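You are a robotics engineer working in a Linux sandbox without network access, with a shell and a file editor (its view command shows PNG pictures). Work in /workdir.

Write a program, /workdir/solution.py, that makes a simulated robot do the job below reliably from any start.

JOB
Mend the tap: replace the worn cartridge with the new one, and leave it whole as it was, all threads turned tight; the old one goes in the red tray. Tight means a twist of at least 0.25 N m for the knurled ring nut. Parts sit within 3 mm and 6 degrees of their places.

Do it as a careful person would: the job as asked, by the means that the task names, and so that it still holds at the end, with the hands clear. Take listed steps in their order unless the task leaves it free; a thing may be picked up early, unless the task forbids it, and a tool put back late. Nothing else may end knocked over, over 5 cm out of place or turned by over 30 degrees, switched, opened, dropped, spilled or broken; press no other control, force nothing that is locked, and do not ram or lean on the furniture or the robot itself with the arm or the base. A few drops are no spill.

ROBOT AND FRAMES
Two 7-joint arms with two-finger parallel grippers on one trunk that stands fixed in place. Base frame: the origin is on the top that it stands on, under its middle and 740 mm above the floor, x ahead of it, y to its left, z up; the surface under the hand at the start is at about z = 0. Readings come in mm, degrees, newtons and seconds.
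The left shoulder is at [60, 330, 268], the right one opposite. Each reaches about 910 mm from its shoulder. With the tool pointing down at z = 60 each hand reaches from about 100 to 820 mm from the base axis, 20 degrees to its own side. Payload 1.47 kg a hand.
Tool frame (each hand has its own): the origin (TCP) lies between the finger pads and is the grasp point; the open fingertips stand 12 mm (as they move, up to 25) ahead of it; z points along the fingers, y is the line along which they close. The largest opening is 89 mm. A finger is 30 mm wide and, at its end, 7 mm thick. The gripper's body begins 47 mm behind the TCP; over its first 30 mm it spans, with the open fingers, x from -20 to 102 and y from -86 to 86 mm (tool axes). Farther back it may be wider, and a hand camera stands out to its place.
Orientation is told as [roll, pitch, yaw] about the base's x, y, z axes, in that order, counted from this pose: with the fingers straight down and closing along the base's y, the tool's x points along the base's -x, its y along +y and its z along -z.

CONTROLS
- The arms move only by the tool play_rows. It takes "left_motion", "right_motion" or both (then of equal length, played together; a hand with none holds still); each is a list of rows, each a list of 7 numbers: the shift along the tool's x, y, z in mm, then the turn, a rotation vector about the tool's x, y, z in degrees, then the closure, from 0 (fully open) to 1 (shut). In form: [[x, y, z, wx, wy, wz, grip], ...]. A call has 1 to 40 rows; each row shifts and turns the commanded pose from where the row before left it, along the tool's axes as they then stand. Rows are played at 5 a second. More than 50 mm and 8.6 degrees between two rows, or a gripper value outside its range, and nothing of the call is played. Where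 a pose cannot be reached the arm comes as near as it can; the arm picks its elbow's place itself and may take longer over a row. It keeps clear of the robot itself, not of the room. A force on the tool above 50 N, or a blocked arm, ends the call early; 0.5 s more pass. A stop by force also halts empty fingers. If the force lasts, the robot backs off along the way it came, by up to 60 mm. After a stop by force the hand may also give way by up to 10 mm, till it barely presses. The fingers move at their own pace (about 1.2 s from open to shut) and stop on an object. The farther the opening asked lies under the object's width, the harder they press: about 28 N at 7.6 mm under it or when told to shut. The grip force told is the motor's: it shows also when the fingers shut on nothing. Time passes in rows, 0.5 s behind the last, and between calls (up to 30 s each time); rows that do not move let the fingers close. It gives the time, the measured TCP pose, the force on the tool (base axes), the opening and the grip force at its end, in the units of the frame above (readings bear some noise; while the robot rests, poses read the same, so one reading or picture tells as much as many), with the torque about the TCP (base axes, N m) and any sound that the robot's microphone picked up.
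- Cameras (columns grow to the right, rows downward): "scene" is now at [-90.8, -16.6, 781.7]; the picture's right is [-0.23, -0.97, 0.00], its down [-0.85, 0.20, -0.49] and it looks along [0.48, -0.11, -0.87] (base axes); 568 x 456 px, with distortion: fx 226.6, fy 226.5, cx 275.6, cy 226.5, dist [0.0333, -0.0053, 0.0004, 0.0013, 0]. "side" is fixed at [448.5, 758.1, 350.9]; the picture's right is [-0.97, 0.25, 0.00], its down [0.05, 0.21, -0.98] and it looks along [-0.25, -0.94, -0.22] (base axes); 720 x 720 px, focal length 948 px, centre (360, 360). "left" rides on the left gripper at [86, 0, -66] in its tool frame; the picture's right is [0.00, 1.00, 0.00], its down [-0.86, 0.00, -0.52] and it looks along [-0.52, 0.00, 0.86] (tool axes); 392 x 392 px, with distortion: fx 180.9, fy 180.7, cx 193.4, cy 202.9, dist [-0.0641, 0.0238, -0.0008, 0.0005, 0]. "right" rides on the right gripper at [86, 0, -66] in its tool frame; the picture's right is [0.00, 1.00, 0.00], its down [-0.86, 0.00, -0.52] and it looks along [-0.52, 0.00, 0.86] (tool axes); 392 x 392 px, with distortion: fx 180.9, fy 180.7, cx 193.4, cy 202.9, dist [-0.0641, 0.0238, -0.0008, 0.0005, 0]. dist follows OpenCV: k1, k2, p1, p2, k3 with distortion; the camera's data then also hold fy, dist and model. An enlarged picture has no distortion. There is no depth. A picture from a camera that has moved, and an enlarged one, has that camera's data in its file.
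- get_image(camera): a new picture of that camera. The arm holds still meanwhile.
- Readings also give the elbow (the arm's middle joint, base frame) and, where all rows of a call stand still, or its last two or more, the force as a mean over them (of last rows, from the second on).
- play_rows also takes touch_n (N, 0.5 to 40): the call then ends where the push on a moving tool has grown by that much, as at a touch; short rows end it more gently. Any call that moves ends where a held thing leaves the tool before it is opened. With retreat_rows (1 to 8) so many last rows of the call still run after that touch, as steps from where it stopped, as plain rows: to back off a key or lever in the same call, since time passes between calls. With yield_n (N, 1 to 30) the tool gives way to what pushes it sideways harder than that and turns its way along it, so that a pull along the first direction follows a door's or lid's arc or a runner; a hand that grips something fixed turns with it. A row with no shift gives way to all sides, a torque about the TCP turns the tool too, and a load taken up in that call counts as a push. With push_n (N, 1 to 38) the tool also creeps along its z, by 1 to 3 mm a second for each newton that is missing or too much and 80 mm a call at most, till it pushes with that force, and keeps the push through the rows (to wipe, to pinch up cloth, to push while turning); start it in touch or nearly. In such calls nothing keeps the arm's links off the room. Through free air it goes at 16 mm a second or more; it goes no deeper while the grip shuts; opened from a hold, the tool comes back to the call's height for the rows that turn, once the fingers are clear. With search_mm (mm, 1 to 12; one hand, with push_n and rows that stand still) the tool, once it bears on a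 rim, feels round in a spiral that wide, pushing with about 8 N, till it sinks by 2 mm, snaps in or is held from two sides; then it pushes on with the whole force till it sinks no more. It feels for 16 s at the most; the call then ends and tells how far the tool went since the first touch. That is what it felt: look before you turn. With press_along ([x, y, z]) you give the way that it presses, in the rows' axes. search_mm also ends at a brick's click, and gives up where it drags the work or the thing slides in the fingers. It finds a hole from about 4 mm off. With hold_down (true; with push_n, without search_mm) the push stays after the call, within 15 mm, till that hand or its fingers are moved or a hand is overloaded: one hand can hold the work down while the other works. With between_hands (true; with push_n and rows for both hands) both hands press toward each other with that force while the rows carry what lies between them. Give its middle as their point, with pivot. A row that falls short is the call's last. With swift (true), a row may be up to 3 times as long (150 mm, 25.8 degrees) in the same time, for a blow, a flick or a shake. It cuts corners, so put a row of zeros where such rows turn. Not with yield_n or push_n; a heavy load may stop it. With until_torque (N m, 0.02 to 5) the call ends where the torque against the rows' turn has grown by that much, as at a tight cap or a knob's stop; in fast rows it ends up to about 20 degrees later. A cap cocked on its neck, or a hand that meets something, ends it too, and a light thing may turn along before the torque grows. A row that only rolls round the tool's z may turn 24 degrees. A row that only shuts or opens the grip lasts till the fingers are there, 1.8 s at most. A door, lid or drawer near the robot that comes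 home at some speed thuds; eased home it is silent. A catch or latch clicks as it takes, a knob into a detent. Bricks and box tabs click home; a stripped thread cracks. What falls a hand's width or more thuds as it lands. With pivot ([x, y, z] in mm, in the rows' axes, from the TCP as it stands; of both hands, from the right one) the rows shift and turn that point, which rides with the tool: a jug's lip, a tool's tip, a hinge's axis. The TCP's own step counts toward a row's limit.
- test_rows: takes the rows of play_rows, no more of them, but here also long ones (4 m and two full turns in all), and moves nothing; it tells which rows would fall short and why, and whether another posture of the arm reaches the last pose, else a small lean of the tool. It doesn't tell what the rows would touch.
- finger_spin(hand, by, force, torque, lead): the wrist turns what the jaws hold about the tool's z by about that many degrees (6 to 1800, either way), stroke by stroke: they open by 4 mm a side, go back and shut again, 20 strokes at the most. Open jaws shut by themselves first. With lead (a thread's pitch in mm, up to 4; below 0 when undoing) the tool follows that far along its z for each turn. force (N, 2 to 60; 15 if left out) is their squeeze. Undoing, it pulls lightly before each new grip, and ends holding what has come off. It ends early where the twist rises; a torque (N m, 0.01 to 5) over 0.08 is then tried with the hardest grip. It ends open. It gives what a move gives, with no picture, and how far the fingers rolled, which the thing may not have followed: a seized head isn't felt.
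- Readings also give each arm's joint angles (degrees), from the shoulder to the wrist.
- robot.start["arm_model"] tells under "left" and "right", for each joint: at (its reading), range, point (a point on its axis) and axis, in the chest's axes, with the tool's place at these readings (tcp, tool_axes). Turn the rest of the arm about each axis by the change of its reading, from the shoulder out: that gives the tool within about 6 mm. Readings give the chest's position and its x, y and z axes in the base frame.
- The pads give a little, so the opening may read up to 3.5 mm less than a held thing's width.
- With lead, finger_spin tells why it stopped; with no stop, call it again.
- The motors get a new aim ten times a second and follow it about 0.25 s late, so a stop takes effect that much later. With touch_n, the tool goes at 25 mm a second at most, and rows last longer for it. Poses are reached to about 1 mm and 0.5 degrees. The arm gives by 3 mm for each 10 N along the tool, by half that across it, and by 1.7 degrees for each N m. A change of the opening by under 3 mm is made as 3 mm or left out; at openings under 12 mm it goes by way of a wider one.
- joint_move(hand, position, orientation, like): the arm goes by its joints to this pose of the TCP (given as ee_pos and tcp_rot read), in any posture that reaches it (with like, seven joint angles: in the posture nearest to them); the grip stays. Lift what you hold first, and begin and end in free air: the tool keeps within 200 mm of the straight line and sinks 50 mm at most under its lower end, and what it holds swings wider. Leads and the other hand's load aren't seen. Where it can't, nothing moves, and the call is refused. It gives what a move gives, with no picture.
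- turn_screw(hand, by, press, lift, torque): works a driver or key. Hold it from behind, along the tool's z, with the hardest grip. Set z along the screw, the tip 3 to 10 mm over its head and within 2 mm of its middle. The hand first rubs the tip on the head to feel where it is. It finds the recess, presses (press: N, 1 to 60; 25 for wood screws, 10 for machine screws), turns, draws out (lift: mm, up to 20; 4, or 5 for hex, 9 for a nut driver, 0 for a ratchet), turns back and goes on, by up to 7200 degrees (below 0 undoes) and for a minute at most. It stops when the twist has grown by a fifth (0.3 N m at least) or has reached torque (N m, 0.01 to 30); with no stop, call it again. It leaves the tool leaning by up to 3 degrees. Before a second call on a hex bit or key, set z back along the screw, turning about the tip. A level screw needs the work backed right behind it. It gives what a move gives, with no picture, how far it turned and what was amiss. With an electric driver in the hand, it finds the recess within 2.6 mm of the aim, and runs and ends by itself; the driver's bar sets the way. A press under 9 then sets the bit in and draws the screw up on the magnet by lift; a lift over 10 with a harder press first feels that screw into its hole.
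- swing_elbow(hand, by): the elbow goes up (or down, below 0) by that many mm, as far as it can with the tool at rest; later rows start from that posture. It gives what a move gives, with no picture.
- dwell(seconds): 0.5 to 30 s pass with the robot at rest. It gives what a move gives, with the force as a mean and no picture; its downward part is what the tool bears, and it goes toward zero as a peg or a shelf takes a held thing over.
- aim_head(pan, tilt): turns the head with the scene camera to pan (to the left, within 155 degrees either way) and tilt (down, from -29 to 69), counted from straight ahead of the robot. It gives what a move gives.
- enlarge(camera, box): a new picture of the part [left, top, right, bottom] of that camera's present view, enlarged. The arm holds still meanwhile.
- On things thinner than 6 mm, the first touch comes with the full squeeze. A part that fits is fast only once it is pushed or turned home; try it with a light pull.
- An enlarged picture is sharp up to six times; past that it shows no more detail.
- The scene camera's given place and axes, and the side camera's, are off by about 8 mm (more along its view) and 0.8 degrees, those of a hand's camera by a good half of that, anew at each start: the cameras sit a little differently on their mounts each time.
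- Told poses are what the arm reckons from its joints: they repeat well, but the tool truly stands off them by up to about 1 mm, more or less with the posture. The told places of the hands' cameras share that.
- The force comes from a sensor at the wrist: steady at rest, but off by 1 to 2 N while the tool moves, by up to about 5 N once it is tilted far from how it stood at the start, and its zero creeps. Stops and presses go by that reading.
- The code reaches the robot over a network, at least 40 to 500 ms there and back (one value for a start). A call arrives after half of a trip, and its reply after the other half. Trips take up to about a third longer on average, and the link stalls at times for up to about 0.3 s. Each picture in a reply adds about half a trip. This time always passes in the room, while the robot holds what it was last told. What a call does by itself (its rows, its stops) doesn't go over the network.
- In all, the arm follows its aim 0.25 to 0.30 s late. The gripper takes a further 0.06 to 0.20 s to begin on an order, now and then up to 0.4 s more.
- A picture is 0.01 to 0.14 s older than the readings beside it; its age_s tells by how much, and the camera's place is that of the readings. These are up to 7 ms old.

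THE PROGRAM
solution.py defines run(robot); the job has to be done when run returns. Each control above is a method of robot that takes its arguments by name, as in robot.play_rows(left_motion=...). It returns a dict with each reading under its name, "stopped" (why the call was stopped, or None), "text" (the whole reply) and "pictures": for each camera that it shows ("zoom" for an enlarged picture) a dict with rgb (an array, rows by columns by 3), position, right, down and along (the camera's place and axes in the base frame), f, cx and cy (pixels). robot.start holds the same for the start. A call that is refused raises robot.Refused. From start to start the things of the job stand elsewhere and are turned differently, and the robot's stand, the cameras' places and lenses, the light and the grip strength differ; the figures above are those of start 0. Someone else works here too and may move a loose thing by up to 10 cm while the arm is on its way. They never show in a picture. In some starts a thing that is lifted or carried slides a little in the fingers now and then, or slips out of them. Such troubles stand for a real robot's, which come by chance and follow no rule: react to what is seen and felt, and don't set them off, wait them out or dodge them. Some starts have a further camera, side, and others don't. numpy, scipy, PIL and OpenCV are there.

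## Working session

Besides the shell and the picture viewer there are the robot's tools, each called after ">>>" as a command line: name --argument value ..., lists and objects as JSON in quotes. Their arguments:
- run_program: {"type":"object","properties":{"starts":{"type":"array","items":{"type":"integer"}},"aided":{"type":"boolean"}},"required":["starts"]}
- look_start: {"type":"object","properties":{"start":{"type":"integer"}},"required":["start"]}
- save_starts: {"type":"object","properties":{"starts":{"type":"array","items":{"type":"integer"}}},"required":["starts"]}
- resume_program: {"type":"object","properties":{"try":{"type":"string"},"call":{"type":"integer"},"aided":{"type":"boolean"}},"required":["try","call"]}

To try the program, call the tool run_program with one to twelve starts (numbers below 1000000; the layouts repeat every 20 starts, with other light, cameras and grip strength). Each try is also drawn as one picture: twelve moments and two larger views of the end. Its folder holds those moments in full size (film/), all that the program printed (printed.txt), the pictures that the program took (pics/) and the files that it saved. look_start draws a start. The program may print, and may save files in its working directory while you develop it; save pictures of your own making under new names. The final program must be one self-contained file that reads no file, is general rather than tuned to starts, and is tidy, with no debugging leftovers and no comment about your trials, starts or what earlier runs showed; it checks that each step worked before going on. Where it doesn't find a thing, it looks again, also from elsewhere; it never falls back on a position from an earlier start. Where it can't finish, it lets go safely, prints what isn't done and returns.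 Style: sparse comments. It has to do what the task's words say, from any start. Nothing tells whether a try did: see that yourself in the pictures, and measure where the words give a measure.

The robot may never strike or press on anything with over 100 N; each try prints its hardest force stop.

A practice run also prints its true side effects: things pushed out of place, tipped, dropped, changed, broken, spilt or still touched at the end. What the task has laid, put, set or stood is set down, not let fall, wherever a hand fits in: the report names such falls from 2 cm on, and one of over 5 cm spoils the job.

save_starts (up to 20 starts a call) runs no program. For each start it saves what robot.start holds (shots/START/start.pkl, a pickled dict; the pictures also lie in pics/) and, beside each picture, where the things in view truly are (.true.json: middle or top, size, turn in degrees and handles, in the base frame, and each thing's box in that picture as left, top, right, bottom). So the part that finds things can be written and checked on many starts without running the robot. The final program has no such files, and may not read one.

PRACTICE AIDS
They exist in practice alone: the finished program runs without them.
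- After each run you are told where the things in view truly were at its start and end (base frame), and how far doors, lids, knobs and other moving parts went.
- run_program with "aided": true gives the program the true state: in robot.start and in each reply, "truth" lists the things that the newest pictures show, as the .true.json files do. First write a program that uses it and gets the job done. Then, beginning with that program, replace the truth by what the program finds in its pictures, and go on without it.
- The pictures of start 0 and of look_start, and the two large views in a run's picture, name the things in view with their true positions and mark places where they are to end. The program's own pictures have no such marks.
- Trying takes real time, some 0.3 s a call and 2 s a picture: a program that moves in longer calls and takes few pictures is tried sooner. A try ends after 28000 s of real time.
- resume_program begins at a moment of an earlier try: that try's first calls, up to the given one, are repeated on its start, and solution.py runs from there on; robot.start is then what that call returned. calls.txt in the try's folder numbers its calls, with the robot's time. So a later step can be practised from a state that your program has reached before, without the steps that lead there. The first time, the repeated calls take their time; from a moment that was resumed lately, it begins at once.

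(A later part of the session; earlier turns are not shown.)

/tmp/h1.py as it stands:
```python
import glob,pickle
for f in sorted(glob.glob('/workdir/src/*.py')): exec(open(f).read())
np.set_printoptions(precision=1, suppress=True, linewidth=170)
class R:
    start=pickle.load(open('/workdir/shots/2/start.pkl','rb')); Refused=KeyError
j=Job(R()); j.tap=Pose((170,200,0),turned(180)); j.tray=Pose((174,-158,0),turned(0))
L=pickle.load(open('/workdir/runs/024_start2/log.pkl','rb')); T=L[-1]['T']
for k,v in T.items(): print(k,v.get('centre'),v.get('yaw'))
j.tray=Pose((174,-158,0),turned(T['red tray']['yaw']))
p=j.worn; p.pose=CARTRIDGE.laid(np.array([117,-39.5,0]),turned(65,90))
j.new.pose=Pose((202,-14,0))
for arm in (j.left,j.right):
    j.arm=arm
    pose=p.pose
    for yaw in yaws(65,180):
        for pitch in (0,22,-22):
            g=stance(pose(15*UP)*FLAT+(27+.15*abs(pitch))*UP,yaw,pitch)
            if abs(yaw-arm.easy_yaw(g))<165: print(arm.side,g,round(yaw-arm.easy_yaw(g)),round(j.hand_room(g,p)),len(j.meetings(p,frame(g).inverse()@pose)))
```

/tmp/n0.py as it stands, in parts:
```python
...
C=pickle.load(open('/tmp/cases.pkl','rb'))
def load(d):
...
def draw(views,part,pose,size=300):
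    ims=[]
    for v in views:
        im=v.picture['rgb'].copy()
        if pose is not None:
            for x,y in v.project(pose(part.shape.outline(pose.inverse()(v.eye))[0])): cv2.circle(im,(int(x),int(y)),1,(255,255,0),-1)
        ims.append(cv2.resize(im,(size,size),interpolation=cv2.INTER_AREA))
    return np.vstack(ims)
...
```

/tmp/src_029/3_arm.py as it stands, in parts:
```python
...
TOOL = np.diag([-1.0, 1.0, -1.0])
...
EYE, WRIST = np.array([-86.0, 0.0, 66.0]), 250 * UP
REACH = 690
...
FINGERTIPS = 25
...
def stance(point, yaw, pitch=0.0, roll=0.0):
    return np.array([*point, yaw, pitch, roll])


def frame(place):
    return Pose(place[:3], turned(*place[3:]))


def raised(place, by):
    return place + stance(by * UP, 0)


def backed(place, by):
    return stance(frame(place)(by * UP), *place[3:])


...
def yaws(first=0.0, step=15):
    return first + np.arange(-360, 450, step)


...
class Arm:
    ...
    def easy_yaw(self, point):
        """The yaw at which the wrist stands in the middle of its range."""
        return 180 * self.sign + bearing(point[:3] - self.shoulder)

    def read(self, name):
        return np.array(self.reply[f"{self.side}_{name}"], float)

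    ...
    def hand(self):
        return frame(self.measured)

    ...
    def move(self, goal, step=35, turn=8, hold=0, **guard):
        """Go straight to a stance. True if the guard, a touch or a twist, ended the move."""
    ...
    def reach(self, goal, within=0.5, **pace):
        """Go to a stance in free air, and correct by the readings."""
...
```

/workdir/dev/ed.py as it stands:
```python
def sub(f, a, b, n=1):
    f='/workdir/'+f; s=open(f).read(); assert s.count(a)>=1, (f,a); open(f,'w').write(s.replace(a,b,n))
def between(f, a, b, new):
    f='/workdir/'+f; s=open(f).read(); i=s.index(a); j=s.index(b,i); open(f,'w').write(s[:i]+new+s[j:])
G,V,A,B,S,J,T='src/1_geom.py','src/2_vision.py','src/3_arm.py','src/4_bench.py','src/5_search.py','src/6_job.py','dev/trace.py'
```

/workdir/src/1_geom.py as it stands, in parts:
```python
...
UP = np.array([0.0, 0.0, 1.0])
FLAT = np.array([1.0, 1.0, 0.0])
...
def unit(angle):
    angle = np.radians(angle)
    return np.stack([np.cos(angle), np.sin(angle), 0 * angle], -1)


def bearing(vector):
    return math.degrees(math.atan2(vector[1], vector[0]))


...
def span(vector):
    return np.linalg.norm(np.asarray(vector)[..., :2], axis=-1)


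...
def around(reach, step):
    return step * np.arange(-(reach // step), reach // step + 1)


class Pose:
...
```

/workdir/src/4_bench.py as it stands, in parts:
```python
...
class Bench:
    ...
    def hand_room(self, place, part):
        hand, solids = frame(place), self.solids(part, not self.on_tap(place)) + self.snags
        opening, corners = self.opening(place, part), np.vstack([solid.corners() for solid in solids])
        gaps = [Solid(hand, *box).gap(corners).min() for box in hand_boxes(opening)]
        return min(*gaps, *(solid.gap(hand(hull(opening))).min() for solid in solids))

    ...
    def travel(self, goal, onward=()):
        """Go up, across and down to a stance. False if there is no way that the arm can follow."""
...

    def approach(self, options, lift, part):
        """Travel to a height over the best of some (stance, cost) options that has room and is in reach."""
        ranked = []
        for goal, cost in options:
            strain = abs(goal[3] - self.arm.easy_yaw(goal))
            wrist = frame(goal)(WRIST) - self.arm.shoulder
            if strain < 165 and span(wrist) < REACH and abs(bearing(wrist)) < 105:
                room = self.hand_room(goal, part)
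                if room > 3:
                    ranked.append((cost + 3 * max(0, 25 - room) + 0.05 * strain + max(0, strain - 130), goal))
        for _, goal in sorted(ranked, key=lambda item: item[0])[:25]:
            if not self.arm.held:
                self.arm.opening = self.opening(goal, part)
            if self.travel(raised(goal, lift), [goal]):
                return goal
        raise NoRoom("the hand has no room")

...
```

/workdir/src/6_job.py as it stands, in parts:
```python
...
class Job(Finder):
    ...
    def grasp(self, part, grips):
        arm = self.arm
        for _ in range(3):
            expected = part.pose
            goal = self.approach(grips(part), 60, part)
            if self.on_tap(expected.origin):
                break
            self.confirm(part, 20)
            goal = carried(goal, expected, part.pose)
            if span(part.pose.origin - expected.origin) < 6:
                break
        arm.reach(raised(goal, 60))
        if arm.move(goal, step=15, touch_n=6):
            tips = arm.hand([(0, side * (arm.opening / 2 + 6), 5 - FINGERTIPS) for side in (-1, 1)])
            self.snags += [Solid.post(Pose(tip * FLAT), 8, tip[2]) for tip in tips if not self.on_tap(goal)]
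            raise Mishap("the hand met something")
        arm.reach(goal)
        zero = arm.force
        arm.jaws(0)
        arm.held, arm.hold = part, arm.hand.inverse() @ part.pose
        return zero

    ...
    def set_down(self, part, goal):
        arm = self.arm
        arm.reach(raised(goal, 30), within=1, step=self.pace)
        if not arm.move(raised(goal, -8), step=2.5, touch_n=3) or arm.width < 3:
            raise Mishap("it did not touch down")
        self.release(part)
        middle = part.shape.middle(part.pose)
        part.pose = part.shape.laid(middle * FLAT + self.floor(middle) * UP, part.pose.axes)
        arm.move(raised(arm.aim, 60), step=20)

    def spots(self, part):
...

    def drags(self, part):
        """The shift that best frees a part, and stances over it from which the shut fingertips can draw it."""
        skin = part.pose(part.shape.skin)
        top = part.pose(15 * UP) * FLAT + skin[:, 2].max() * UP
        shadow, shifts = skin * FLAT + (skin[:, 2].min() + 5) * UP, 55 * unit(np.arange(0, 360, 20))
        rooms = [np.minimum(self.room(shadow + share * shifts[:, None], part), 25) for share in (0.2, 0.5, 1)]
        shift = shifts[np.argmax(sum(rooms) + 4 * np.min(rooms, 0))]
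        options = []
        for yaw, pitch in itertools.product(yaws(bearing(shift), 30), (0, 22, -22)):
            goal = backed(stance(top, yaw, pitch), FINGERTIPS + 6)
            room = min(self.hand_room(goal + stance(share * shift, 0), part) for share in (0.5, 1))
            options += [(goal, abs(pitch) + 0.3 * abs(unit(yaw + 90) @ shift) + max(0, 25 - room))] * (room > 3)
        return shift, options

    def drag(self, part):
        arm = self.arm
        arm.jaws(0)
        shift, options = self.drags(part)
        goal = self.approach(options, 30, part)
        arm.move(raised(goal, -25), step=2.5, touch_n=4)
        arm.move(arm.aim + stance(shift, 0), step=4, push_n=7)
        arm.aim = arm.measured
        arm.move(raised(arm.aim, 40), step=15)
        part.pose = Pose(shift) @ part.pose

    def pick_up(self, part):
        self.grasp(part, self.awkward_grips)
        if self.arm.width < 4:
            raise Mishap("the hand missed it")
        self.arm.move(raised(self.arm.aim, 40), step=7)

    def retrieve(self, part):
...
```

```bash
cd /workdir && cat > /tmp/n5.py <<'E'
exec(open('/tmp/n0.py').read())
rows={r[1]:r for r in pickle.load(open('/tmp/n3.pkl','rb'))}
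ims=[]
for k in (238,7,20,72,361,64,226,73,362):
    views,part,t=load(C[k]); r=rows[k]; ims.append(draw(views,part,Pose(r[9],r[10]),170))
cv2.imwrite('/tmp/n1.png',np.hstack(ims)[...,::-1])
E
python3 /tmp/n5.py; export OMP_NUM_THREADS=1 OPENBLAS_NUM_THREADS=1; (timeout 550 python3 /tmp/mc.py 0 > /tmp/mc0.out 2>&1 & timeout 550 python3 /tmp/mc.py 1 > /tmp/mc1.out 2>&1; wait); cat /tmp/mc0.out /tmp/mc1.out
```

```text
Traceback (most recent call last):
  File "/tmp/mc.py", line 31, in <module>
    if not res and feasible(f(p),p): res=kind+arm.side[0]
                            ~^^^
  File "/tmp/mc.py", line 28, in <lambda>
    for kind,f in (('pick',j.awkward_grips),('drag',lambda p:j.drags(p)[1])):
                                                             ~~~~~~~^^^
  File "<string>", line 390, in drags
TypeError: can't multiply sequence by non-int of type 'numpy.bool'
Traceback (most recent call last):
  File "/tmp/mc.py", line 31, in <module>
    if not res and feasible(f(p),p): res=kind+arm.side[0]
                            ~^^^
  File "/tmp/mc.py", line 28, in <lambda>
    for kind,f in (('pick',j.awkward_grips),('drag',lambda p:j.drags(p)[1])):
                                                             ~~~~~~~^^^
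  File "<string>", line 390, in drags
TypeError: can't multiply sequence by non-int of type 'numpy.bool'
```

View /tmp/n1.png

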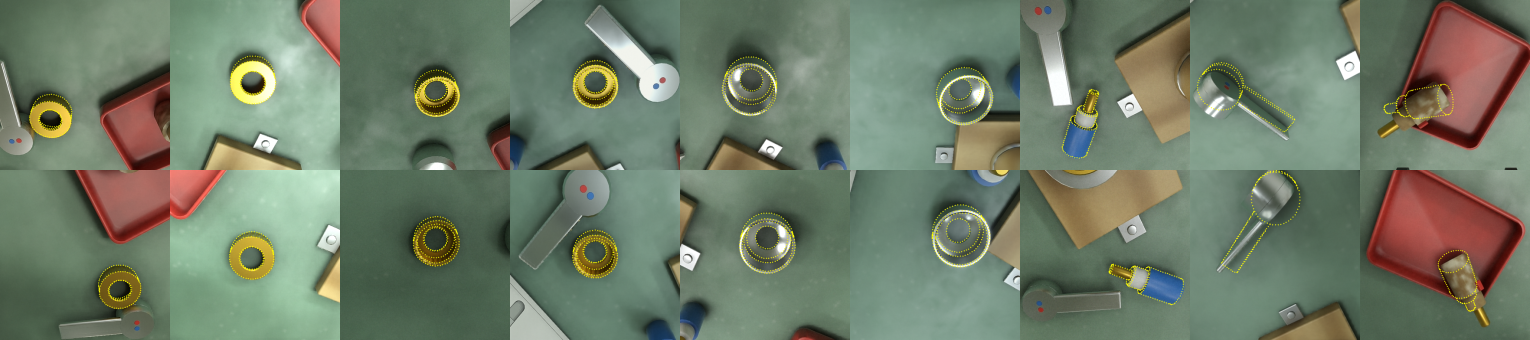

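```bash
cd /workdir && cat > /tmp/e5.py <<'E'
exec(open('/workdir/dev/ed.py').read())
sub(J, '''            options += [(goal, abs(pitch) + 0.3 * abs(unit(yaw + 90) @ shift) + max(0, 25 - room))] * (room > 3)
''', '''            if room > 3:
                options.append((goal, abs(pitch) + 0.3 * abs(unit(yaw + 90) @ shift) + max(0, 25 - room)))
''')
E
python3 /tmp/e5.py; export OMP_NUM_THREADS=1 OPENBLAS_NUM_THREADS=1; (timeout 550 python3 /tmp/mc.py 0 > /tmp/mc0.out 2>&1 & timeout 550 python3 /tmp/mc.py 1 > /tmp/mc1.out 2>&1; wait); cat /tmp/mc0.out /tmp/mc1.out
```

```text
Counter({'pickl': 103, 'dragl': 20, 'handy': 15, None: 10, 'pickr': 2})
60 worn cartridge [98.   5.4 14.9] 90 [222.8  44.2  14.9]
60 lever [144.    4.7  13.5] 180 [176.7  44.5  13.5]
62 ring nut [ 26.1 -41.9  23.9] 180 [144.  242.5  23.9]
62 ring nut [-124.7  149.7    8.9] 180 [293.8  50.2   8.9]
64 ring nut [46.3 15.7 23.9] 0 [272.9  34.4  23.9]
64 new cartridge [ 43.1 -12.6  29.9] 90 [276.2  62.7  29.9]
68 ring nut [42.1 26.6 23.9] 0 [228.6 223.9  23.9]
68 new cartridge [35.2 23.  29.9] 90 [235.4 227.5  29.9]
70 dome [ 82.5 -55.4  16.4] 180 [137.9 256.2  16.4]
70 ring nut [-25.6  95.8   8.9] 180 [245.2 104.3   8.9]
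Counter({'pickl': 88, 'dragl': 37, 'handy': 15, None: 10})
61 worn cartridge [79.9 -1.3 14.9] 90 [139.3 152.1  14.9]
61 lever [-21.3 -34.5  35.9] 90 [240.5 185.3  35.9]
63 ring nut [-78.5  25.5   8.9] 180 [248.8 123.8   8.9]
63 dome [ 22.8 -46.7  31.4] 0 [148.1 197.   31.4]
65 new cartridge [-15.1 -43.   29.9] 90 [185.9 193.3  29.9]
65 ring nut [82.5 -8.8  8.9] 0 [ 87.9 160.4   8.9]
67 worn cartridge [ 55.4 -13.4  29.9] 90 [114.5 164.   29.9]
67 worn cartridge [36.6 16.8 29.9] 90 [133.  133.7  29.9]
71 worn cartridge [-61.6  89.   14.9] 90 [331.5  11.3  14.9]
71 ring nut [ 45.2 -16.9  23.9] 180 [224.4 116.9  23.9]
```

```bash
cd /workdir && cat > /tmp/e6.py <<'E'
exec(open('/workdir/dev/ed.py').read())
sub(B, 'if self.travel(raised(goal, lift), [goal]):', 'if self.travel(backed(goal, lift), [goal]):')
sub(B, '''    def approach(self, options, lift, part):
        """Travel to a height over the best of some (stance, cost) options that has room and is in reach."""''',
'''    def approach(self, options, lift, part):
        """Travel to so far short of the best of some (stance, cost) options that has room and is in reach."""''')
sub(J, '''        arm.reach(raised(goal, 60))
        if arm.move(goal, step=15, touch_n=6):''', '''        arm.reach(backed(goal, 60))
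        if arm.move(goal, step=15, touch_n=6):''')
sub(J, '''        self.arm.move(raised(self.arm.aim, 40), step=7)
''', '''        self.arm.move(backed(self.arm.aim, 50), step=7)
''')
sub(J, '''        arm.move(raised(arm.aim, 60), step=20)
''', '''        arm.move(backed(arm.aim, 60), step=20)
''')
sub(J, '''yaws(bearing(shift), 30), (0, 22, -22)):
            goal = backed(stance(top, yaw, pitch), FINGERTIPS + 6)
''', '''yaws(bearing(shift), 30), around(44, 22)):
            goal = raised(backed(stance(top, yaw, pitch), FINGERTIPS), 4 + abs(pitch) / 5)
''')
sub(J, '''        goal = self.approach(options, 30, part)
        arm.move(raised(goal, -25), step=2.5, touch_n=4)
''', '''        goal = self.approach(options, 60, part)
        if not arm.move(goal, step=5, touch_n=4):
            arm.move(raised(goal, -25), step=2.5, touch_n=4)
''')
sub(J, '''        arm.move(arm.aim + stance(shift, 0), step=4, push_n=7)
        arm.aim = arm.measured
        arm.move(raised(arm.aim, 40), step=15)
''', '''        arm.move(arm.aim + stance(shift, 0), step=4, push_n=7, press_along=list(TOOL @ -arm.hand.axes[2]))
        arm.aim = arm.measured
        arm.move(raised(arm.aim, 5))
        arm.move(backed(arm.aim, 60), step=15)
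''')
E
python3 /tmp/e6.py; export OMP_NUM_THREADS=1 OPENBLAS_NUM_THREADS=1; (timeout 560 python3 /tmp/mc.py 0 > /tmp/mc0.out 2>&1 & timeout 560 python3 /tmp/mc.py 1 > /tmp/mc1.out 2>&1; wait); cat /tmp/mc0.out /tmp/mc1.out
```

```text
Counter({'pickl': 103, 'dragl': 21, 'handy': 15, None: 9, 'pickr': 2})
60 worn cartridge [98.   5.4 14.9] 90 [222.8  44.2  14.9]
60 lever [144.    4.7  13.5] 180 [176.7  44.5  13.5]
62 ring nut [ 26.1 -41.9  23.9] 180 [144.  242.5  23.9]
64 ring nut [46.3 15.7 23.9] 0 [272.9  34.4  23.9]
64 new cartridge [ 43.1 -12.6  29.9] 90 [276.2  62.7  29.9]
68 ring nut [42.1 26.6 23.9] 0 [228.6 223.9  23.9]
68 new cartridge [35.2 23.  29.9] 90 [235.4 227.5  29.9]
70 dome [ 82.5 -55.4  16.4] 180 [137.9 256.2  16.4]
70 ring nut [-25.6  95.8   8.9] 180 [245.2 104.3   8.9]
Counter({'pickl': 88, 'dragl': 38, 'handy': 15, None: 9})
61 worn cartridge [79.9 -1.3 14.9] 90 [139.3 152.1  14.9]
63 ring nut [-78.5  25.5   8.9] 180 [248.8 123.8   8.9]
63 dome [ 22.8 -46.7  31.4] 0 [148.1 197.   31.4]
65 new cartridge [-15.1 -43.   29.9] 90 [185.9 193.3  29.9]
65 ring nut [82.5 -8.8  8.9] 0 [ 87.9 160.4   8.9]
67 worn cartridge [ 55.4 -13.4  29.9] 90 [114.5 164.   29.9]
67 worn cartridge [36.6 16.8 29.9] 90 [133.  133.7  29.9]
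71 worn cartridge [-61.6  89.   14.9] 90 [331.5  11.3  14.9]
71 ring nut [ 45.2 -16.9  23.9] 180 [224.4 116.9  23.9]
```

```bash
cd /workdir && cat > /tmp/e7.py <<'E'
exec(open('/workdir/dev/ed.py').read())
between(J, '    def drags(self, part):', '    def drag(self, part):', '''    def drags(self, part):
        """A shift that frees a part, and stances over it from which the shut fingertips can draw it so."""
        skin = part.pose(part.shape.skin)
        top = part.pose(15 * UP) * FLAT + skin[:, 2].max() * UP
        shadow, shifts = skin * FLAT + (skin[:, 2].min() + 5) * UP, 50 * unit(np.arange(0, 360, 20))
        rooms = np.minimum([self.room(shadow + share * shifts[:, None], part) for share in (0.2, 0.5, 1)], 25)
        goals = [raised(backed(stance(top, yaw, pitch), FINGERTIPS), 4 + abs(pitch) / 5)
                 for yaw, pitch in itertools.product(yaws(), around(44, 22))]
        goals = [goal for goal in goals if self.in_reach(goal) and self.hand_room(goal, part) > 3]
        for shift in shifts[np.argsort(-rooms.sum(0) - 4 * rooms.min(0))[:6]]:
            options = [(goal, abs(goal[4]) + 0.3 * abs(unit(goal[3] + 90) @ shift)) for goal in goals
                       if all(self.hand_room(goal + stance(share * shift, 0), part) > 3 for share in (0.5, 1))]
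            if options:
                break
        return shift, options

''')
between(B, '    def approach(self', '        for _, goal in sorted', '''    def strain(self, place):
        return abs(place[3] - self.arm.easy_yaw(place))

    def in_reach(self, place):
        wrist = frame(place)(WRIST) - self.arm.shoulder
        return self.strain(place) < 165 and span(wrist) < REACH and abs(bearing(wrist)) < 105

    def approach(self, options, lift, part):
        """Travel to so far short of the best of some (stance, cost) options that has room and is in reach."""
        ranked = []
        for goal, cost in options:
            room, strain = self.in_reach(goal) and self.hand_room(goal, part), self.strain(goal)
            if room > 3:
                ranked.append((cost + 3 * max(0, 25 - room) + 0.05 * strain + max(0, strain - 130), goal))
''')
E
python3 /tmp/e7.py; export OMP_NUM_THREADS=1 OPENBLAS_NUM_THREADS=1; time (timeout 560 python3 /tmp/mc.py 0 > /tmp/mc0.out 2>&1 & timeout 560 python3 /tmp/mc.py 1 > /tmp/mc1.out 2>&1; wait); cat /tmp/mc0.out /tmp/mc1.out
```

```text
Counter({'pickl': 103, 'dragl': 23, 'handy': 15, None: 7, 'pickr': 2})
60 worn cartridge [98.   5.4 14.9] 90 [222.8  44.2  14.9]
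62 ring nut [ 26.1 -41.9  23.9] 180 [144.  242.5  23.9]
64 ring nut [46.3 15.7 23.9] 0 [272.9  34.4  23.9]
64 new cartridge [ 43.1 -12.6  29.9] 90 [276.2  62.7  29.9]
68 ring nut [42.1 26.6 23.9] 0 [228.6 223.9  23.9]
68 new cartridge [35.2 23.  29.9] 90 [235.4 227.5  29.9]
70 dome [ 82.5 -55.4  16.4] 180 [137.9 256.2  16.4]
Counter({'pickl': 88, 'dragl': 42, 'handy': 15, None: 5})
61 worn cartridge [79.9 -1.3 14.9] 90 [139.3 152.1  14.9]
65 ring nut [82.5 -8.8  8.9] 0 [ 87.9 160.4   8.9]
67 worn cartridge [ 55.4 -13.4  29.9] 90 [114.5 164.   29.9]
67 worn cartridge [36.6 16.8 29.9] 90 [133.  133.7  29.9]
71 ring nut [ 45.2 -16.9  23.9] 180 [224.4 116.9  23.9]
real	1m54.544s
user	3m28.658s
sys	0m0.357s
```

```bash
cd /workdir && ./mk dev/trace.py dev/drop.py && rm -rf /tmp/src_030 && cp -r src /tmp/src_030
```

```text
(no output)
```

>>> run_program --starts '[6,8,9,10,13,14,15,67]' --aided true

```text
start 6: the program ran to its end; ended at 961 s after 534 calls; force stops 0; side effects: none; picture: runs/030_start6/film.png
truly, at the start (base frame, mm): new cartridge middle [293.0, -21.0, 39.0], turned -7.0 degrees; chrome dome middle [220.0, 150.0, 122.0], turned -90.0 degrees; mixer lever middle [186.0, 150.0, 158.0], turned -90.0 degrees; scrap top [277.0, -179.0, 4.0], turned -69.0 degrees; leaflet middle [492.0, 273.0, 133.0], turned -74.0 degrees; contact glue tube middle [540.0, 660.0, 75.0], turned -99.0 degrees; red tray middle [277.0, -179.0, 13.0], turned -69.0 degrees
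truly, at the end (base frame, mm): new cartridge middle [279.0, -24.0, 39.0], turned -10.0 degrees; chrome dome middle [220.0, 150.0, 122.0], turned -90.0 degrees; mixer lever middle [192.0, -168.0, 14.0], turned 163.0 degrees; worn cartridge middle [219.0, 150.0, 121.0], turned -90.0 degrees; scrap top [291.0, -211.0, 4.0], turned -57.0 degrees; red tray middle [291.0, -211.0, 13.0], turned -57.0 degrees
lever: the held thing left the tool
lever: the hand met something
lever: the other hand did not get it
lever: it is not where it was
lever: stopped in row 6 (right hand): the held thing left the tool; the commanded pose is now the measured one
lever: it is not where it was
lever: it is not where it was
lever: it is not where it was
Stopped: the lever could not be handled. Not done: take the lever off, take the dome off, unscrew the ring nut, put the worn cartridge in the tray, fit the new cartridge, tighten the ring nut, snap the dome on, snap the lever on.

start 8: the program ran to its end; ended at 726 s after 507 calls; force stops 0; side effects: none; picture: runs/030_start8/film.png
truly, at the start (base frame, mm): new cartridge middle [165.0, 116.0, 39.0], turned -72.0 degrees; chrome dome middle [270.0, 250.0, 122.0], turned -90.0 degrees; mixer lever middle [236.0, 250.0, 158.0], turned -90.0 degrees; worn cartridge middle [268.0, 250.0, 121.0], turned -90.0 degrees; scrap top [357.0, 55.0, 4.0], turned -83.0 degrees; leaflet middle [511.0, 395.0, 133.0], turned -87.0 degrees; red tray middle [357.0, 55.0, 13.0], turned -83.0 degrees
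truly, at the end (base frame, mm): new cartridge middle [268.0, 250.0, 121.0], turned -90.0 degrees; chrome dome middle [270.0, 250.0, 122.0], turned -91.0 degrees; mixer lever middle [236.0, 250.0, 158.0], turned -89.0 degrees; worn cartridge middle [359.0, 55.0, 43.0], turned -87.0 degrees; scrap top [357.0, 55.0, 4.0], turned -83.0 degrees; red tray middle [357.0, 55.0, 13.0], turned -83.0 degrees; leaflet middle [511.0, 395.0, 133.0], turned -87.0 degrees
dome: the held thing left the tool
lever: stopped in row 4 (left hand): the held thing left the tool; the commanded pose is now the measured one

start 9: the program ran to its end; ended at 810 s after 544 calls; force stops 0; side effects: none; picture: runs/030_start9/film.png
truly, at the start (base frame, mm): new cartridge middle [257.0, 39.0, 39.0], turned -165.0 degrees; chrome dome middle [320.0, 150.0, 122.0], turned -90.0 degrees; mixer lever middle [286.0, 150.0, 158.0], turned -90.0 degrees; worn cartridge middle [318.0, 150.0, 121.0], turned -90.0 degrees; scrap top [264.0, -150.0, 4.0], turned -85.0 degrees; leaflet middle [561.0, 299.0, 133.0], turned -107.0 degrees; contact glue tube middle [640.0, 660.0, 75.0], turned -99.0 degrees; red tray middle [264.0, -150.0, 13.0], turned -85.0 degrees
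truly, at the end (base frame, mm): new cartridge middle [318.0, 150.0, 121.0], turned -90.0 degrees; chrome dome middle [320.0, 150.0, 122.0], turned 70.0 degrees; mixer lever middle [286.0, 151.0, 158.0], turned -91.0 degrees; worn cartridge middle [266.0, -148.0, 43.0], turned -101.0 degrees; scrap top [264.0, -150.0, 4.0], turned -85.0 degrees; red tray middle [264.0, -150.0, 13.0], turned -85.0 degrees
dome: the held thing left the tool
worn cartridge: the held thing left the tool
lever: the held thing left the tool

start 10: the program ran to its end; ended at 562 s after 335 calls; force stops 0; side effects: tp worn was dropped, not set down; picture: runs/030_start10/film.png
truly, at the start (base frame, mm): new cartridge middle [319.0, 210.0, 39.0], turned 103.0 degrees; chrome dome middle [220.0, 200.0, 122.0], turned -90.0 degrees; mixer lever middle [186.0, 200.0, 158.0], turned -90.0 degrees; scrap top [165.0, -12.0, 4.0], turned -103.0 degrees; leaflet middle [512.0, 223.0, 133.0], turned -85.0 degrees; contact glue tube middle [540.0, 710.0, 75.0], turned -99.0 degrees; red tray middle [165.0, -12.0, 13.0], turned -103.0 degrees
truly, at the end (base frame, mm): new cartridge middle [319.0, 210.0, 39.0], turned 103.0 degrees; knurled ring nut middle [341.0, 125.0, 9.0], turned -102.0 degrees; chrome dome middle [317.0, 325.0, 17.0], turned 14.0 degrees; mixer lever middle [320.0, 25.0, 14.0], turned -139.0 degrees; worn cartridge middle [166.0, -43.0, 19.0], turned 155.0 degrees; scrap top [163.0, -19.0, 4.0], turned -103.0 degrees; red tray middle [163.0, -19.0, 13.0], turned -103.0 degrees; leaflet middle [512.0, 223.0, 133.0], turned -85.0 degrees
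ring nut: the held thing left the tool
worn cartridge: the held thing left the tool
Stopped: -0.0022522522522523403 is not a number from 0 to 1. Not done: put the worn cartridge in the tray, fit the new cartridge, tighten the ring nut, snap the dome on, snap the lever on.

start 13: the program ran to its end; ended at 959 s after 2455 calls; force stops 0; side effects: none; picture: runs/030_start13/film.png
truly, at the start (base frame, mm): new cartridge middle [346.0, -12.0, 39.0], turned -111.0 degrees; chrome dome middle [270.0, 100.0, 122.0], turned -90.0 degrees; mixer lever middle [236.0, 100.0, 158.0], turned -90.0 degrees; scrap top [188.0, -111.0, 4.0], turned -136.0 degrees; leaflet middle [495.0, 218.0, 133.0], turned -86.0 degrees; red tray middle [188.0, -111.0, 13.0], turned -136.0 degrees
truly, at the end (base frame, mm): new cartridge middle [346.0, -12.0, 39.0], turned -111.0 degrees; knurled ring nut middle [270.0, 100.0, 117.0], turned -90.0 degrees; chrome dome middle [270.0, 100.0, 123.0], turned -90.0 degrees; mixer lever middle [269.0, 275.0, 14.0], turned -138.0 degrees; worn cartridge middle [269.0, 100.0, 121.0], turned -90.0 degrees; scrap top [188.0, -111.0, 4.0], turned -136.0 degrees; leaflet middle [495.0, 218.0, 133.0], turned -86.0 degrees; red tray middle [188.0, -111.0, 13.0], turned -136.0 degrees
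lever: the held thing left the tool
dome: the hand has no room
dome: the hand has no room
dome: the hand has no room
dome: the hand has no room
dome: the hand has no room
dome: the hand has no room
dome: the hand has no room
dome: the hand has no room
Stopped: the dome could not be handled. Not done: take the dome off, unscrew the ring nut, put the worn cartridge in the tray, fit the new cartridge, tighten the ring nut, snap the dome on, snap the lever on.

start 14: the program ran to its end; ended at 613 s after 450 calls; force stops 0; side effects: tp nut on the floor; picture: runs/030_start14/film.png
truly, at the start (base frame, mm): new cartridge middle [231.0, 4.0, 39.0], turned 93.0 degrees; chrome dome middle [220.0, 150.0, 122.0], turned -90.0 degrees; mixer lever middle [186.0, 150.0, 158.0], turned -90.0 degrees; worn cartridge middle [218.0, 150.0, 121.0], turned -90.0 degrees; scrap top [129.0, -37.0, 4.0], turned -2.0 degrees; leaflet middle [487.0, 345.0, 133.0], turned -111.0 degrees; red tray middle [129.0, -37.0, 13.0], turned -2.0 degrees
truly, at the end (base frame, mm): new cartridge middle [231.0, 4.0, 39.0], turned 93.0 degrees; chrome dome middle [291.0, -49.0, 17.0], turned -99.0 degrees; mixer lever middle [367.0, 47.0, 14.0], turned -133.0 degrees; worn cartridge middle [218.0, 150.0, 121.0], turned -90.0 degrees; scrap top [129.0, -37.0, 4.0], turned -2.0 degrees; red tray middle [129.0, -37.0, 13.0], turned -2.0 degrees; leaflet middle [487.0, 345.0, 133.0], turned -111.0 degrees
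ring nut: the held thing left the tool
Stopped: the ring nut was not found. Not done: unscrew the ring nut, put the worn cartridge in the tray, fit the new cartridge, tighten the ring nut, snap the dome on, snap the lever on.

start 15: the program ran to its end; ended at 695 s after 476 calls; force stops 0; side effects: none; picture: runs/030_start15/film.png
truly, at the start (base frame, mm): new cartridge middle [111.0, -1.0, 39.0], turned 177.0 degrees; chrome dome middle [170.0, 150.0, 122.0], turned -90.0 degrees; mixer lever middle [136.0, 150.0, 158.0], turned -90.0 degrees; scrap top [164.0, -161.0, 4.0], turned -80.0 degrees; leaflet middle [423.0, 204.0, 133.0], turned -78.0 degrees; contact glue tube middle [490.0, 660.0, 75.0], turned -99.0 degrees
truly, at the end (base frame, mm): new cartridge middle [99.0, -7.0, 16.0], turned -49.0 degrees; knurled ring nut middle [215.0, -24.0, 9.0], turned -14.0 degrees; chrome dome middle [314.0, -100.0, 17.0], turned -89.0 degrees; mixer lever middle [286.0, 33.0, 14.0], turned -174.0 degrees; worn cartridge middle [162.0, -168.0, 43.0], turned -48.0 degrees; scrap top [164.0, -161.0, 4.0], turned -80.0 degrees; leaflet middle [423.0, 204.0, 133.0], turned -78.0 degrees; contact glue tube middle [490.0, 660.0, 75.0], turned -99.0 degrees
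lever: the held thing left the tool
new cartridge: the held thing left the tool
new cartridge: no hand can get at it
new cartridge: no hand can get at it
new cartridge: no hand can get at it
new cartridge: no hand can get at it
new cartridge: no hand can get at it
new cartridge: no hand can get at it
new cartridge: no hand can get at it
Stopped: the new cartridge could not be handled. Not done: fit the new cartridge, tighten the ring nut, snap the dome on, snap the lever on.

start 67: the program ran to its end; ended at 1262 s after 729 calls; force stops 0; side effects: none; picture: runs/030_start67/film.png
truly, at the start (base frame, mm): new cartridge middle [267.0, 181.0, 39.0], turned -100.0 degrees; chrome dome middle [170.0, 150.0, 122.0], turned -90.0 degrees; mixer lever middle [136.0, 150.0, 158.0], turned -90.0 degrees; scrap top [52.0, -175.0, 4.0], turned -61.0 degrees; leaflet middle [504.0, 131.0, 133.0], turned -88.0 degrees
truly, at the end (base frame, mm): new cartridge middle [168.0, 150.0, 121.0], turned -91.0 degrees; chrome dome middle [170.0, 150.0, 122.0], turned -88.0 degrees; mixer lever middle [136.0, 151.0, 158.0], turned -92.0 degrees; worn cartridge middle [50.0, -144.0, 43.0], turned -91.0 degrees; scrap top [52.0, -175.0, 4.0], turned -61.0 degrees; red tray middle [52.0, -175.0, 13.0], turned -61.0 degrees
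ring nut: the held thing left the tool
dome: the held thing left the tool
lever: the held thing left the tool
```

```bash
cd /workdir && W=260 ./lg 030_start13 13 45; grep test_rows runs/030_start13/log.txt | sed -n '1,3p;200,202p' | cut -c1-400
```

```text
      approach lever [269.9 100.  167.  179.6   0.    0. ] strain 47 room 109 q [ 23.8 -33.8  20.6 145.6  12.3  67.   35.8] 
    grasp lever #55 t=69 at l [269.8 100.2 167.4 179.6  -0.1   0. ] F=[-0.3  0.   0.6] w=41.6 
   #58 play_rows ['heard: pop']
    bear  to 175.4 dF [-1.1  0.5 -1.2] #58 t=73 at l [270.2  99.9 173.2 179.6  -0.1   0. ] F=[-1.5  0.3 -0.9] w=41.6 
      sight lever [0.77] [270.9  99.4 175. ] 179.3 err [0.4 0.4 0. ] -0.7deg 
      sight lever [0.76] [270.4  99.4 174.5] 179.3 err [-0.1  0.4 -0.5] -0.7deg 
    inspect lever hold [  0.2   0.2 -23.4] -0.3 err [-0.1  0.4 -0.5] -0.7deg 
    approach lever [290.3 249.9  23.4 130.8  -0.1   0. ] strain -30 room 24 q [ 24.7 -38.1  -6.4 169.7  -5.4  48.3 -25.8] 
#### DROP lever transfer:lever/park:lever #65 t=85 at l [289.7 250.  101.8 130.9  -0.1  -0.1] F=[-0.7 -0.8  0. ] w=0.0
  park RAISED Mishap('the held thing left the tool') #65 t=85 at l [289.7 250.  101.8 130.9  -0.1  -0.1] F=[-0.7 -0.8  0. ] w=0.0 []
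!! lever: the held thing left the tool
      release lever #67 t=90 at l [289.7 250.  101.7 130.9   0.   -0.1] F=[-0.6 -0.9  0. ] w=60.7 
      stow  right [ 469.3 -404.6  330.2  -39.8    0.     0. ] q [  18.2  -13.6  -25.1  113.    -5.8   79.5 -145.4] left [290.7 249.8 205.2 130.9   0.   -0.1] q [ 26.  -47.4  -5.9 158.7  -4.8  68.6 -25.4] right [ 469.3 -404.6  330.2  -39.8    0.     0. ] q [  1
    free_hands  #70 t=92 at l [290.7 249.8 205.2 130.9   0.   -0.1] F=[-0.4 -0.2 -0.2] w=60.7 
      approach lever [289.4 250.1 200.  150.    0.    0. ] strain -11 room 89 q [ 21.1 -46.9  -1.7 159.5  -1.4  67.4  -9.5] 
        approach lever [300.8 250.4 200.  240.    0.    0. ] strain 78 room 111 q [  8.2 -44.3   9.  157.8   6.9  66.6  71.9] 
      identify lever at [300.8 250.4   0. ] [[0.71, 0.73]] -> 0.64 (array([360.7, 283. ,  13.4]), 178, -77) TILTED [331.0, 267.0, 14.0] 180 yaw 118.0 z [0.0, 27.0] [18s]
    search lever {'name': 'mixer lever', 'centre': [331.0, 267.0, 14.0], 'size': [42.0, 109.0, 27.0], 'yaw': 118.0, 'tilt': 180, 'foot_top_z': [0.0, 27.0]} [22s]
        approach lever [294.1 248.2  27.  207.3   0.    0. ] strain 47 room 26 q [ 15.9 -31.3   4.3 171.1   3.4  40.4  44.5] 
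        sight lever [0.68] [361.1 283.1  26.9] -151.5 TILTED [331.0, 267.0, 14.0] 180 yaw 118.0 z [0.0, 27.0] 
      grasp lever #90 t=127 at l [295.9 246.2  27.1 208.5   0.1   0.1] F=[-0.9 -0.6 -0.1] w=22.1 [16s]
        stow  left [290.3 399.3 329.6 179.9  -0.3   0.2] q [  39.   -23.9  -38.3  118.   165.5  -81.8 -174.7] left [290.3 399.3 329.6 179.9  -0.3   0.2] q [  39.   -23.9  -38.3  118.   165.5  -81.8 -174.7] right [ 290.   -99.6  329.7 -179.8   -0.1  -90.1] q [ 
      hand_over lever #111 t=165 at r [ 290.   -99.6  329.7 -179.8   -0.1  -90.1] F=[-0.1  0.9 -0.5] w=41.6 [41s]
    retrieve lever #111 t=165 at r [ 290.   -99.6  329.7 -179.8   -0.1  -90.1] F=[-0.1  0.9 -0.5] w=41.6 [60s]
        approach lever [ 290.   250.    23.  -231.6    0.     0. ] strain -120 room 25 q [-85.7 -41.5 144.9  84.6  25.3  62.  105.7] [15s]
        release lever #122 t=197 at r [ 289.7  249.5   24.  -231.7    0.2    0. ] F=[-0.1 -0.1 -0.2] w=54.8 
        sight lever [0.61] [291.5 242.9   0.1] 128.4 err [ 0.9 -5.7  0.1] 0.4deg 
      stow  right [ 470.4 -404.9  329.9  -39.6    0.    -0.2] q [-165.3   13.   157.9  112.8   -5.1   79.5 -146.3] left [290.3 399.3 329.6 179.9  -0.3   0.2] q [  39.   -23.9  -38.3  118.   165.5  -81.8 -174.7] right [ 470.4 -404.9  329.9  -39.6    0.    -0.2]
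    free_hands  #132 t=172 at l [290.3 399.3 329.6 179.9  -0.3   0.2] F=[-1.1 -0.6 -0.2] w=42.2 [41s]
      approach lever [289.7 249.5 200.  150.    0.    0. ] strain -11 room 96 q [ 100.7  -34.7  -58.3  137.3  148.8  -66.3 -148.5] 
        approach lever [289.8 250.6 200.  240.    0.    0. ] strain 79 room 109 q [ 74.6 -18.9 -44.7 135.3 164.9 -59.5 -80.8] 
      identify lever at [289.8 250.6   0. ] [[0.74, 0.76]] -> 0.73 (array([290.2, 249.6,  13.5]), 0, 0) err [-0.4  1.   0. ] 0.4deg 
    search lever {'name': 'mixer lever', 'centre': [270.0, 275.0, 14.0], 'size': [42.0, 109.0, 27.0], 'yaw': -142.0, 'tilt': 0, 'foot_top_z': [0.0, 27.0]} [18s]
  recover lever #142 t=230 at l [289.5 249.4 200.  239.8  -0.2  -0.2] F=[-0.6 -0.2 -0.4] w=42.2 [146s]
      approach lever [290.2 249.6  23.  128.4   0.    0. ] strain -32 room 25 q [ 118.8  -36.5  -80.2  148.8  131.1  -50.5 -154.4] 
      sight lever [0.59] [291.  249.1   0. ] 128.5 err [0.4 0.5 0. ] 0.5deg 
    grasp lever #155 t=260 at l [291.8 249.   24.1 128.5   0.   -0.1] F=[-1.4 -0.6  3.7] w=41.6 [18s]
      sight lever [0.73] [291.1 249.5  40.2] 128.9 err [ 0.1 -0.5  1.2] -0.1deg 
      sight lever [0.71] [290.7 250.1  39.6] 128.9 err [-0.3  0.2  0.6] -0.1deg 
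    inspect lever hold [  1.4   0.3 -24.1] 0.4 err [-0.3  0.2  0.6] -0.1deg 
    approach lever [291.2 249.1  24.1 130.8   0.    0. ] strain -30 room 24 q [ 106.   -22.2  -73.   143.8  150.3  -47.  -173.5] 
    release lever #166 t=276 at l [291.7 249.3  24.5 130.9   0.   -0.1] F=[-0.4 -0.2  0.1] w=54.5 
    sight lever [0.56] [291.1 249.8   0. ] 131.7 err [-0.3 -0.3  0. ] -0.3deg 
transfer lever #168 t=278 at l [291.9 249.5  84.2 130.9   0.1  -0.1] F=[-0.8 -0.6  0.1] w=54.5 [215s]
      approach dome [269.9 100.  131.  134.6   0.    0. ] strain 2 room 103 q [ 147.2  -11.5  -91.6  122.4  166.6  -58.1 -162.6] 
   #186 test_rows ['left hand would fall short: row 2, 3, 4, 5 (row 2: joint 1 at its end (1 is at the shoulder); short by 22.0 mm and 1.0 degrees; an']
   #187 test_rows ['left hand would fall short: row 4, 5, 6, 7 (row 4: joint 1 at its end (1 is at the shoulder); short by 21.0 mm and 0.0 degrees; an']
   #188 test_rows ['left hand would fall short: row 2, 3, 4, 5, 6, 7 (row 2: joint 1 at its end (1 is at the shoulder); short by 21.0 mm and 0.0 degre']
   #385 test_rows ['left hand would fall short: row 2, 3, 4, 5, 6, 7 (row 2: joint 1 at its end (1 is at the shoulder); short by 9.0 mm and 0.0 degree']
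   #386 test_rows ['left hand would fall short: row 3, 4, 5, 6 (row 3: joint 1 at its end (1 is at the shoulder); short by 89.0 mm and 5.0 degrees; an']
   #387 test_rows ['left hand would fall short: row 5, 6, 7, 8 (row 5: joint 1 at its end (1 is at the shoulder); short by 89.0 mm and 0.0 degrees; an']
```

```bash
cd /workdir && W=230 ./lg 030_start6 16 75 | grep -v "stow \|free_hands\|approach lever \[.* 2[09]0\. "
```

```text
    bear  to 175.1 dF [-0.2  2.3 -0.8] #65 t=80 at l [220.4 149.2 174.7 179.5   0.   -0.2] F=[ 0.   1.6 -1. ] w=41.6 
      sight lever [0.78] [220.3 149.6 173.9] -179.3 err [-0.2 -0.4 -0.1] 0.7deg 
      sight lever [0.78] [220.2 149.6 173.8] -179.6 err [-0.3 -0.4 -0.2] 0.4deg 
    inspect lever hold [  0.3  -0.2 -23.1] 0.9 err [-0.3 -0.4 -0.2] 0.4deg 
#### DROP lever transfer:lever/park:lever/approach #69 t=88 at l [325.9  94.6 197.  129.   -0.1   0.1] F=[-0.1 -0.4 -0.1] w=0.0
    approach RAISED Mishap('the held thing left the tool') #69 t=88 at l [325.9  94.6 197.  129.   -0.1   0.1] F=[-0.1 -0.4 -0.1] w=0.0 []
!! lever: the held thing left the tool
      release lever #71 t=92 at l [325.9  94.6 196.9 129.   -0.1   0.1] F=[ 0.  -0.4  0. ] w=60.8 
      identify lever at [305.6  87.9   0. ] [[0.41, 0.49]] -> 0.32  [24s]
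      identify lever at [330.9  42.3   0. ] [[0.38, 0.39]] -> 0.34 (array([308.7,  19.8,  20.9]), 90, -166) TILTED [317.0, -13.0, 17.0] 90 yaw -77.0 z [-10.0, 44.0] [16s]
      identify lever at [321.2  -0.6   0. ] [[0.67, 0.69]] -> 0.62 (array([309.2,  19.9,  20.9]), 90, -167) TILTED [317.0, -13.0, 17.0] 90 yaw -77.0 z [-10.0, 44.0] 
    search lever {'name': 'mixer lever', 'centre': [317.0, -13.0, 17.0], 'size': [42.0, 109.0, 27.0], 'yaw': -77.0, 'tilt': 90, 'foot_top_z': [-10.0, 44.0]} [78s]
        approach lever [316.2 -54.9  27.  102.6   0.    0. ] strain -21 room 15 q [ 52.8  10.9   3.7 129.   -1.1  40.2 -20. ] 
        sight lever [0.53] [318.6  40.   20.9] -76.6 TILTED [317.0, -13.0, 17.0] 90 yaw -77.0 z [-10.0, 44.0] 
        approach lever [305.5  36.9  28.9 103.4   0.    0. ] strain -27 room 17 q [ 48.1  -2.7   2.  145.8   0.1  36.9 -26.8] 
        sight lever [0.31] [322.3  22.3  20.9] -77.1 TILTED [317.0, -13.0, 17.0] 90 yaw -77.0 z [-10.0, 44.0] 
        approach lever [316.4 -55.4  27.  102.9   0.    0. ] strain -21 room 16 q [ 50.   11.    6.4 128.9  -2.   40.3 -19.4] 
        sight lever [0.53] [318.6  39.3  20.9] -76.7 TILTED [317.0, -13.0, 17.0] 90 yaw -77.0 z [-10.0, 44.0] 
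      grasp RAISED Mishap('the hand met something') #117 t=174 at l [312.9 -39.4  64.3 103.2  -0.1   0. ] F=[ 0.3 -1.2 -0.5] w=18.8 [0.53]
!! lever: the hand met something
      identify lever at [308.3  30.7   0. ] [[0.6, 0.62]] -> 0.57 (array([309.4,  19.6,  20.9]), 90, -167) TILTED [317.0, -13.0, 17.0] 90 yaw -77.0 z [-10.0, 44.0] 
    search lever {'name': 'mixer lever', 'centre': [317.0, -13.0, 17.0], 'size': [42.0, 109.0, 27.0], 'yaw': -77.0, 'tilt': 90, 'foot_top_z': [-10.0, 44.0]} [16s]
        approach RAISED NoRoom('the hand has no room') #130 t=187 at l [307.9  31.1 200.6 210.1   0.1   0. ] F=[ 0.3 -0.8 -0.4] w=18.8 []
        approach RAISED NoRoom('the hand has no room') #135 t=180 at r [ 469.7 -354.7  329.9  -40.1   -0.1   -0.2] F=[ 0.2  0.8 -0.2] w=0.0 []
        approach lever [307.9  19.3  70.9  45.    0.    0. ] strain -84 room 14 q [ 54.4  -5.8  -2.9 140.6  -0.6  45.1 -83.1] 
      drag lever #146 t=224 at l [354.3  37.7 126.8  45.2   0.   -0.4] F=[ 0.8 -1.3 -0.9] w=0.0 [16s]
    retrieve lever #146 t=224 at l [354.3  37.7 126.8  45.2   0.   -0.4] F=[ 0.8 -1.3 -0.9] w=0.0 [28s]
      identify lever at [356.1  36.7   0. ] [[0.57, 0.57]] -> 0.56 (array([355.7,  35.1,  20.9]), 90, -167) TILTED [364.0, 3.0, 17.0] 90 yaw -73.0 z [-10.0, 44.0] 
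    search lever {'name': 'mixer lever', 'centre': [364.0, 3.0, 17.0], 'size': [42.0, 109.0, 27.0], 'yaw': -73.0, 'tilt': 90, 'foot_top_z': [-10.0, 44.0]} [18s]
        approach lever [355.7  35.1  28.9 103.2   0.    0. ] strain -32 room 22 q [ 40.4   3.6   4.5 138.2  -0.4  38.7 -31.9] 
        sight lever [0.39] [368.7  40.5  20.9] -76.8 TILTED [364.0, 3.0, 17.0] 90 yaw -73.0 z [-10.0, 44.0] 
      grasp lever #167 t=259 at l [355.5  37.4  28.6 102.9  -0.3   0.2] F=[ 0.8 -1.1 -0.4] w=26.7 
    retrieve lever #168 t=261 at l [355.4  36.6  78.6 102.9  -0.3   0.2] F=[ 0.5 -1.4 -1.7] w=26.7 [18s]
        approach lever [340.1 149.1  28.7 267.3   6.7   0. ] strain 120 room 27 q [ 25.  -12.7  12.2 149.4  -3.9  46.7 126.9] [16s]
        release lever #178 t=282 at l [340.6 149.1  28.5 267.2   6.6   0.1] F=[ 0.8 -1.4 -0.7] w=39.6 
        sight lever [0.31] [327.2 151.7  21.1] 86.4 TILTED [342.0, 189.0, 17.0] 90 yaw 87.0 z [-10.0, 44.0] 
      identify lever at [340.9 152.2   0. ] [[0.6, 0.61]] -> 0.59 (array([341.1, 155.4,  20.9]), 90, -3) TILTED [342.0, 189.0, 17.0] 90 yaw 87.0 z [-10.0, 44.0] 
    search lever {'name': 'mixer lever', 'centre': [342.0, 189.0, 17.0], 'size': [42.0, 109.0, 27.0], 'yaw': 87.0, 'tilt': 90, 'foot_top_z': [-10.0, 44.0]} [19s]
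        approach lever [353.2 199.4  30.3  86.7  22.    0. ] strain -69 room 6 q [  26.3  -16.4  -17.3  161.6   30.5   35.4 -108.7] 
        sight lever [0.35] [334.6 137.7  20.9] 88.2 TILTED [342.0, 189.0, 17.0] 90 yaw 87.0 z [-10.0, 44.0] 
        approach lever [359.  181.6  30.3  88.2  22.    0. ] strain -65 room 5 q [  28.6  -14.4  -15.6  160.2   33.5   33.5 -106.4] 
        sight lever [0.41] [326.7 145.3  20.9] 86.2 TILTED [342.0, 189.0, 17.0] 90 yaw 87.0 z [-10.0, 44.0] 
        approach lever [352.6 188.4  30.3  86.2  22.    0. ] strain -68 room 9 q [  27.8  -15.5  -16.1  160.9   31.6   34.8 -107.9] 
        sight lever [0.37] [333.2 114.9  20.9] 87.5 TILTED [342.0, 189.0, 17.0] 90 yaw 87.0 z [-10.0, 44.0] 
      grasp lever #213 t=328 at l [357.4 159.   30.6  87.4  21.9   0.1] F=[-0.3 -0.9  0.6] w=26.7 [22s]
      hand_over RAISED Mishap('the other hand did not get it') #230 t=362 at r [ 288.8 -100.6  329.8 -180.2   15.   -89.7] F=[1.  0.3 0.7] w=60.8 []
!! lever: the other hand did not get it
        approach lever [184.1  -5.9  36.2 108.9  14.9   0. ] strain -1 room 34 q [ 60.1 -26.3  11.3 165.7  12.4  26.  -10.6] [27s]
        release lever #256 t=398 at l [184.1  -5.9  31.2 109.   14.7   0.4] F=[ 0.5 -0.6  0. ] w=39.6 
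        sight lever [0.09] None None  
      park RAISED Mishap('it is not where it was') #258 t=399 at l [178.3   9.6  88.7 109.   14.8   0.4] F=[ 0.4 -0.6  0. ] w=39.6 [0.09]
!! lever: it is not where it was
```

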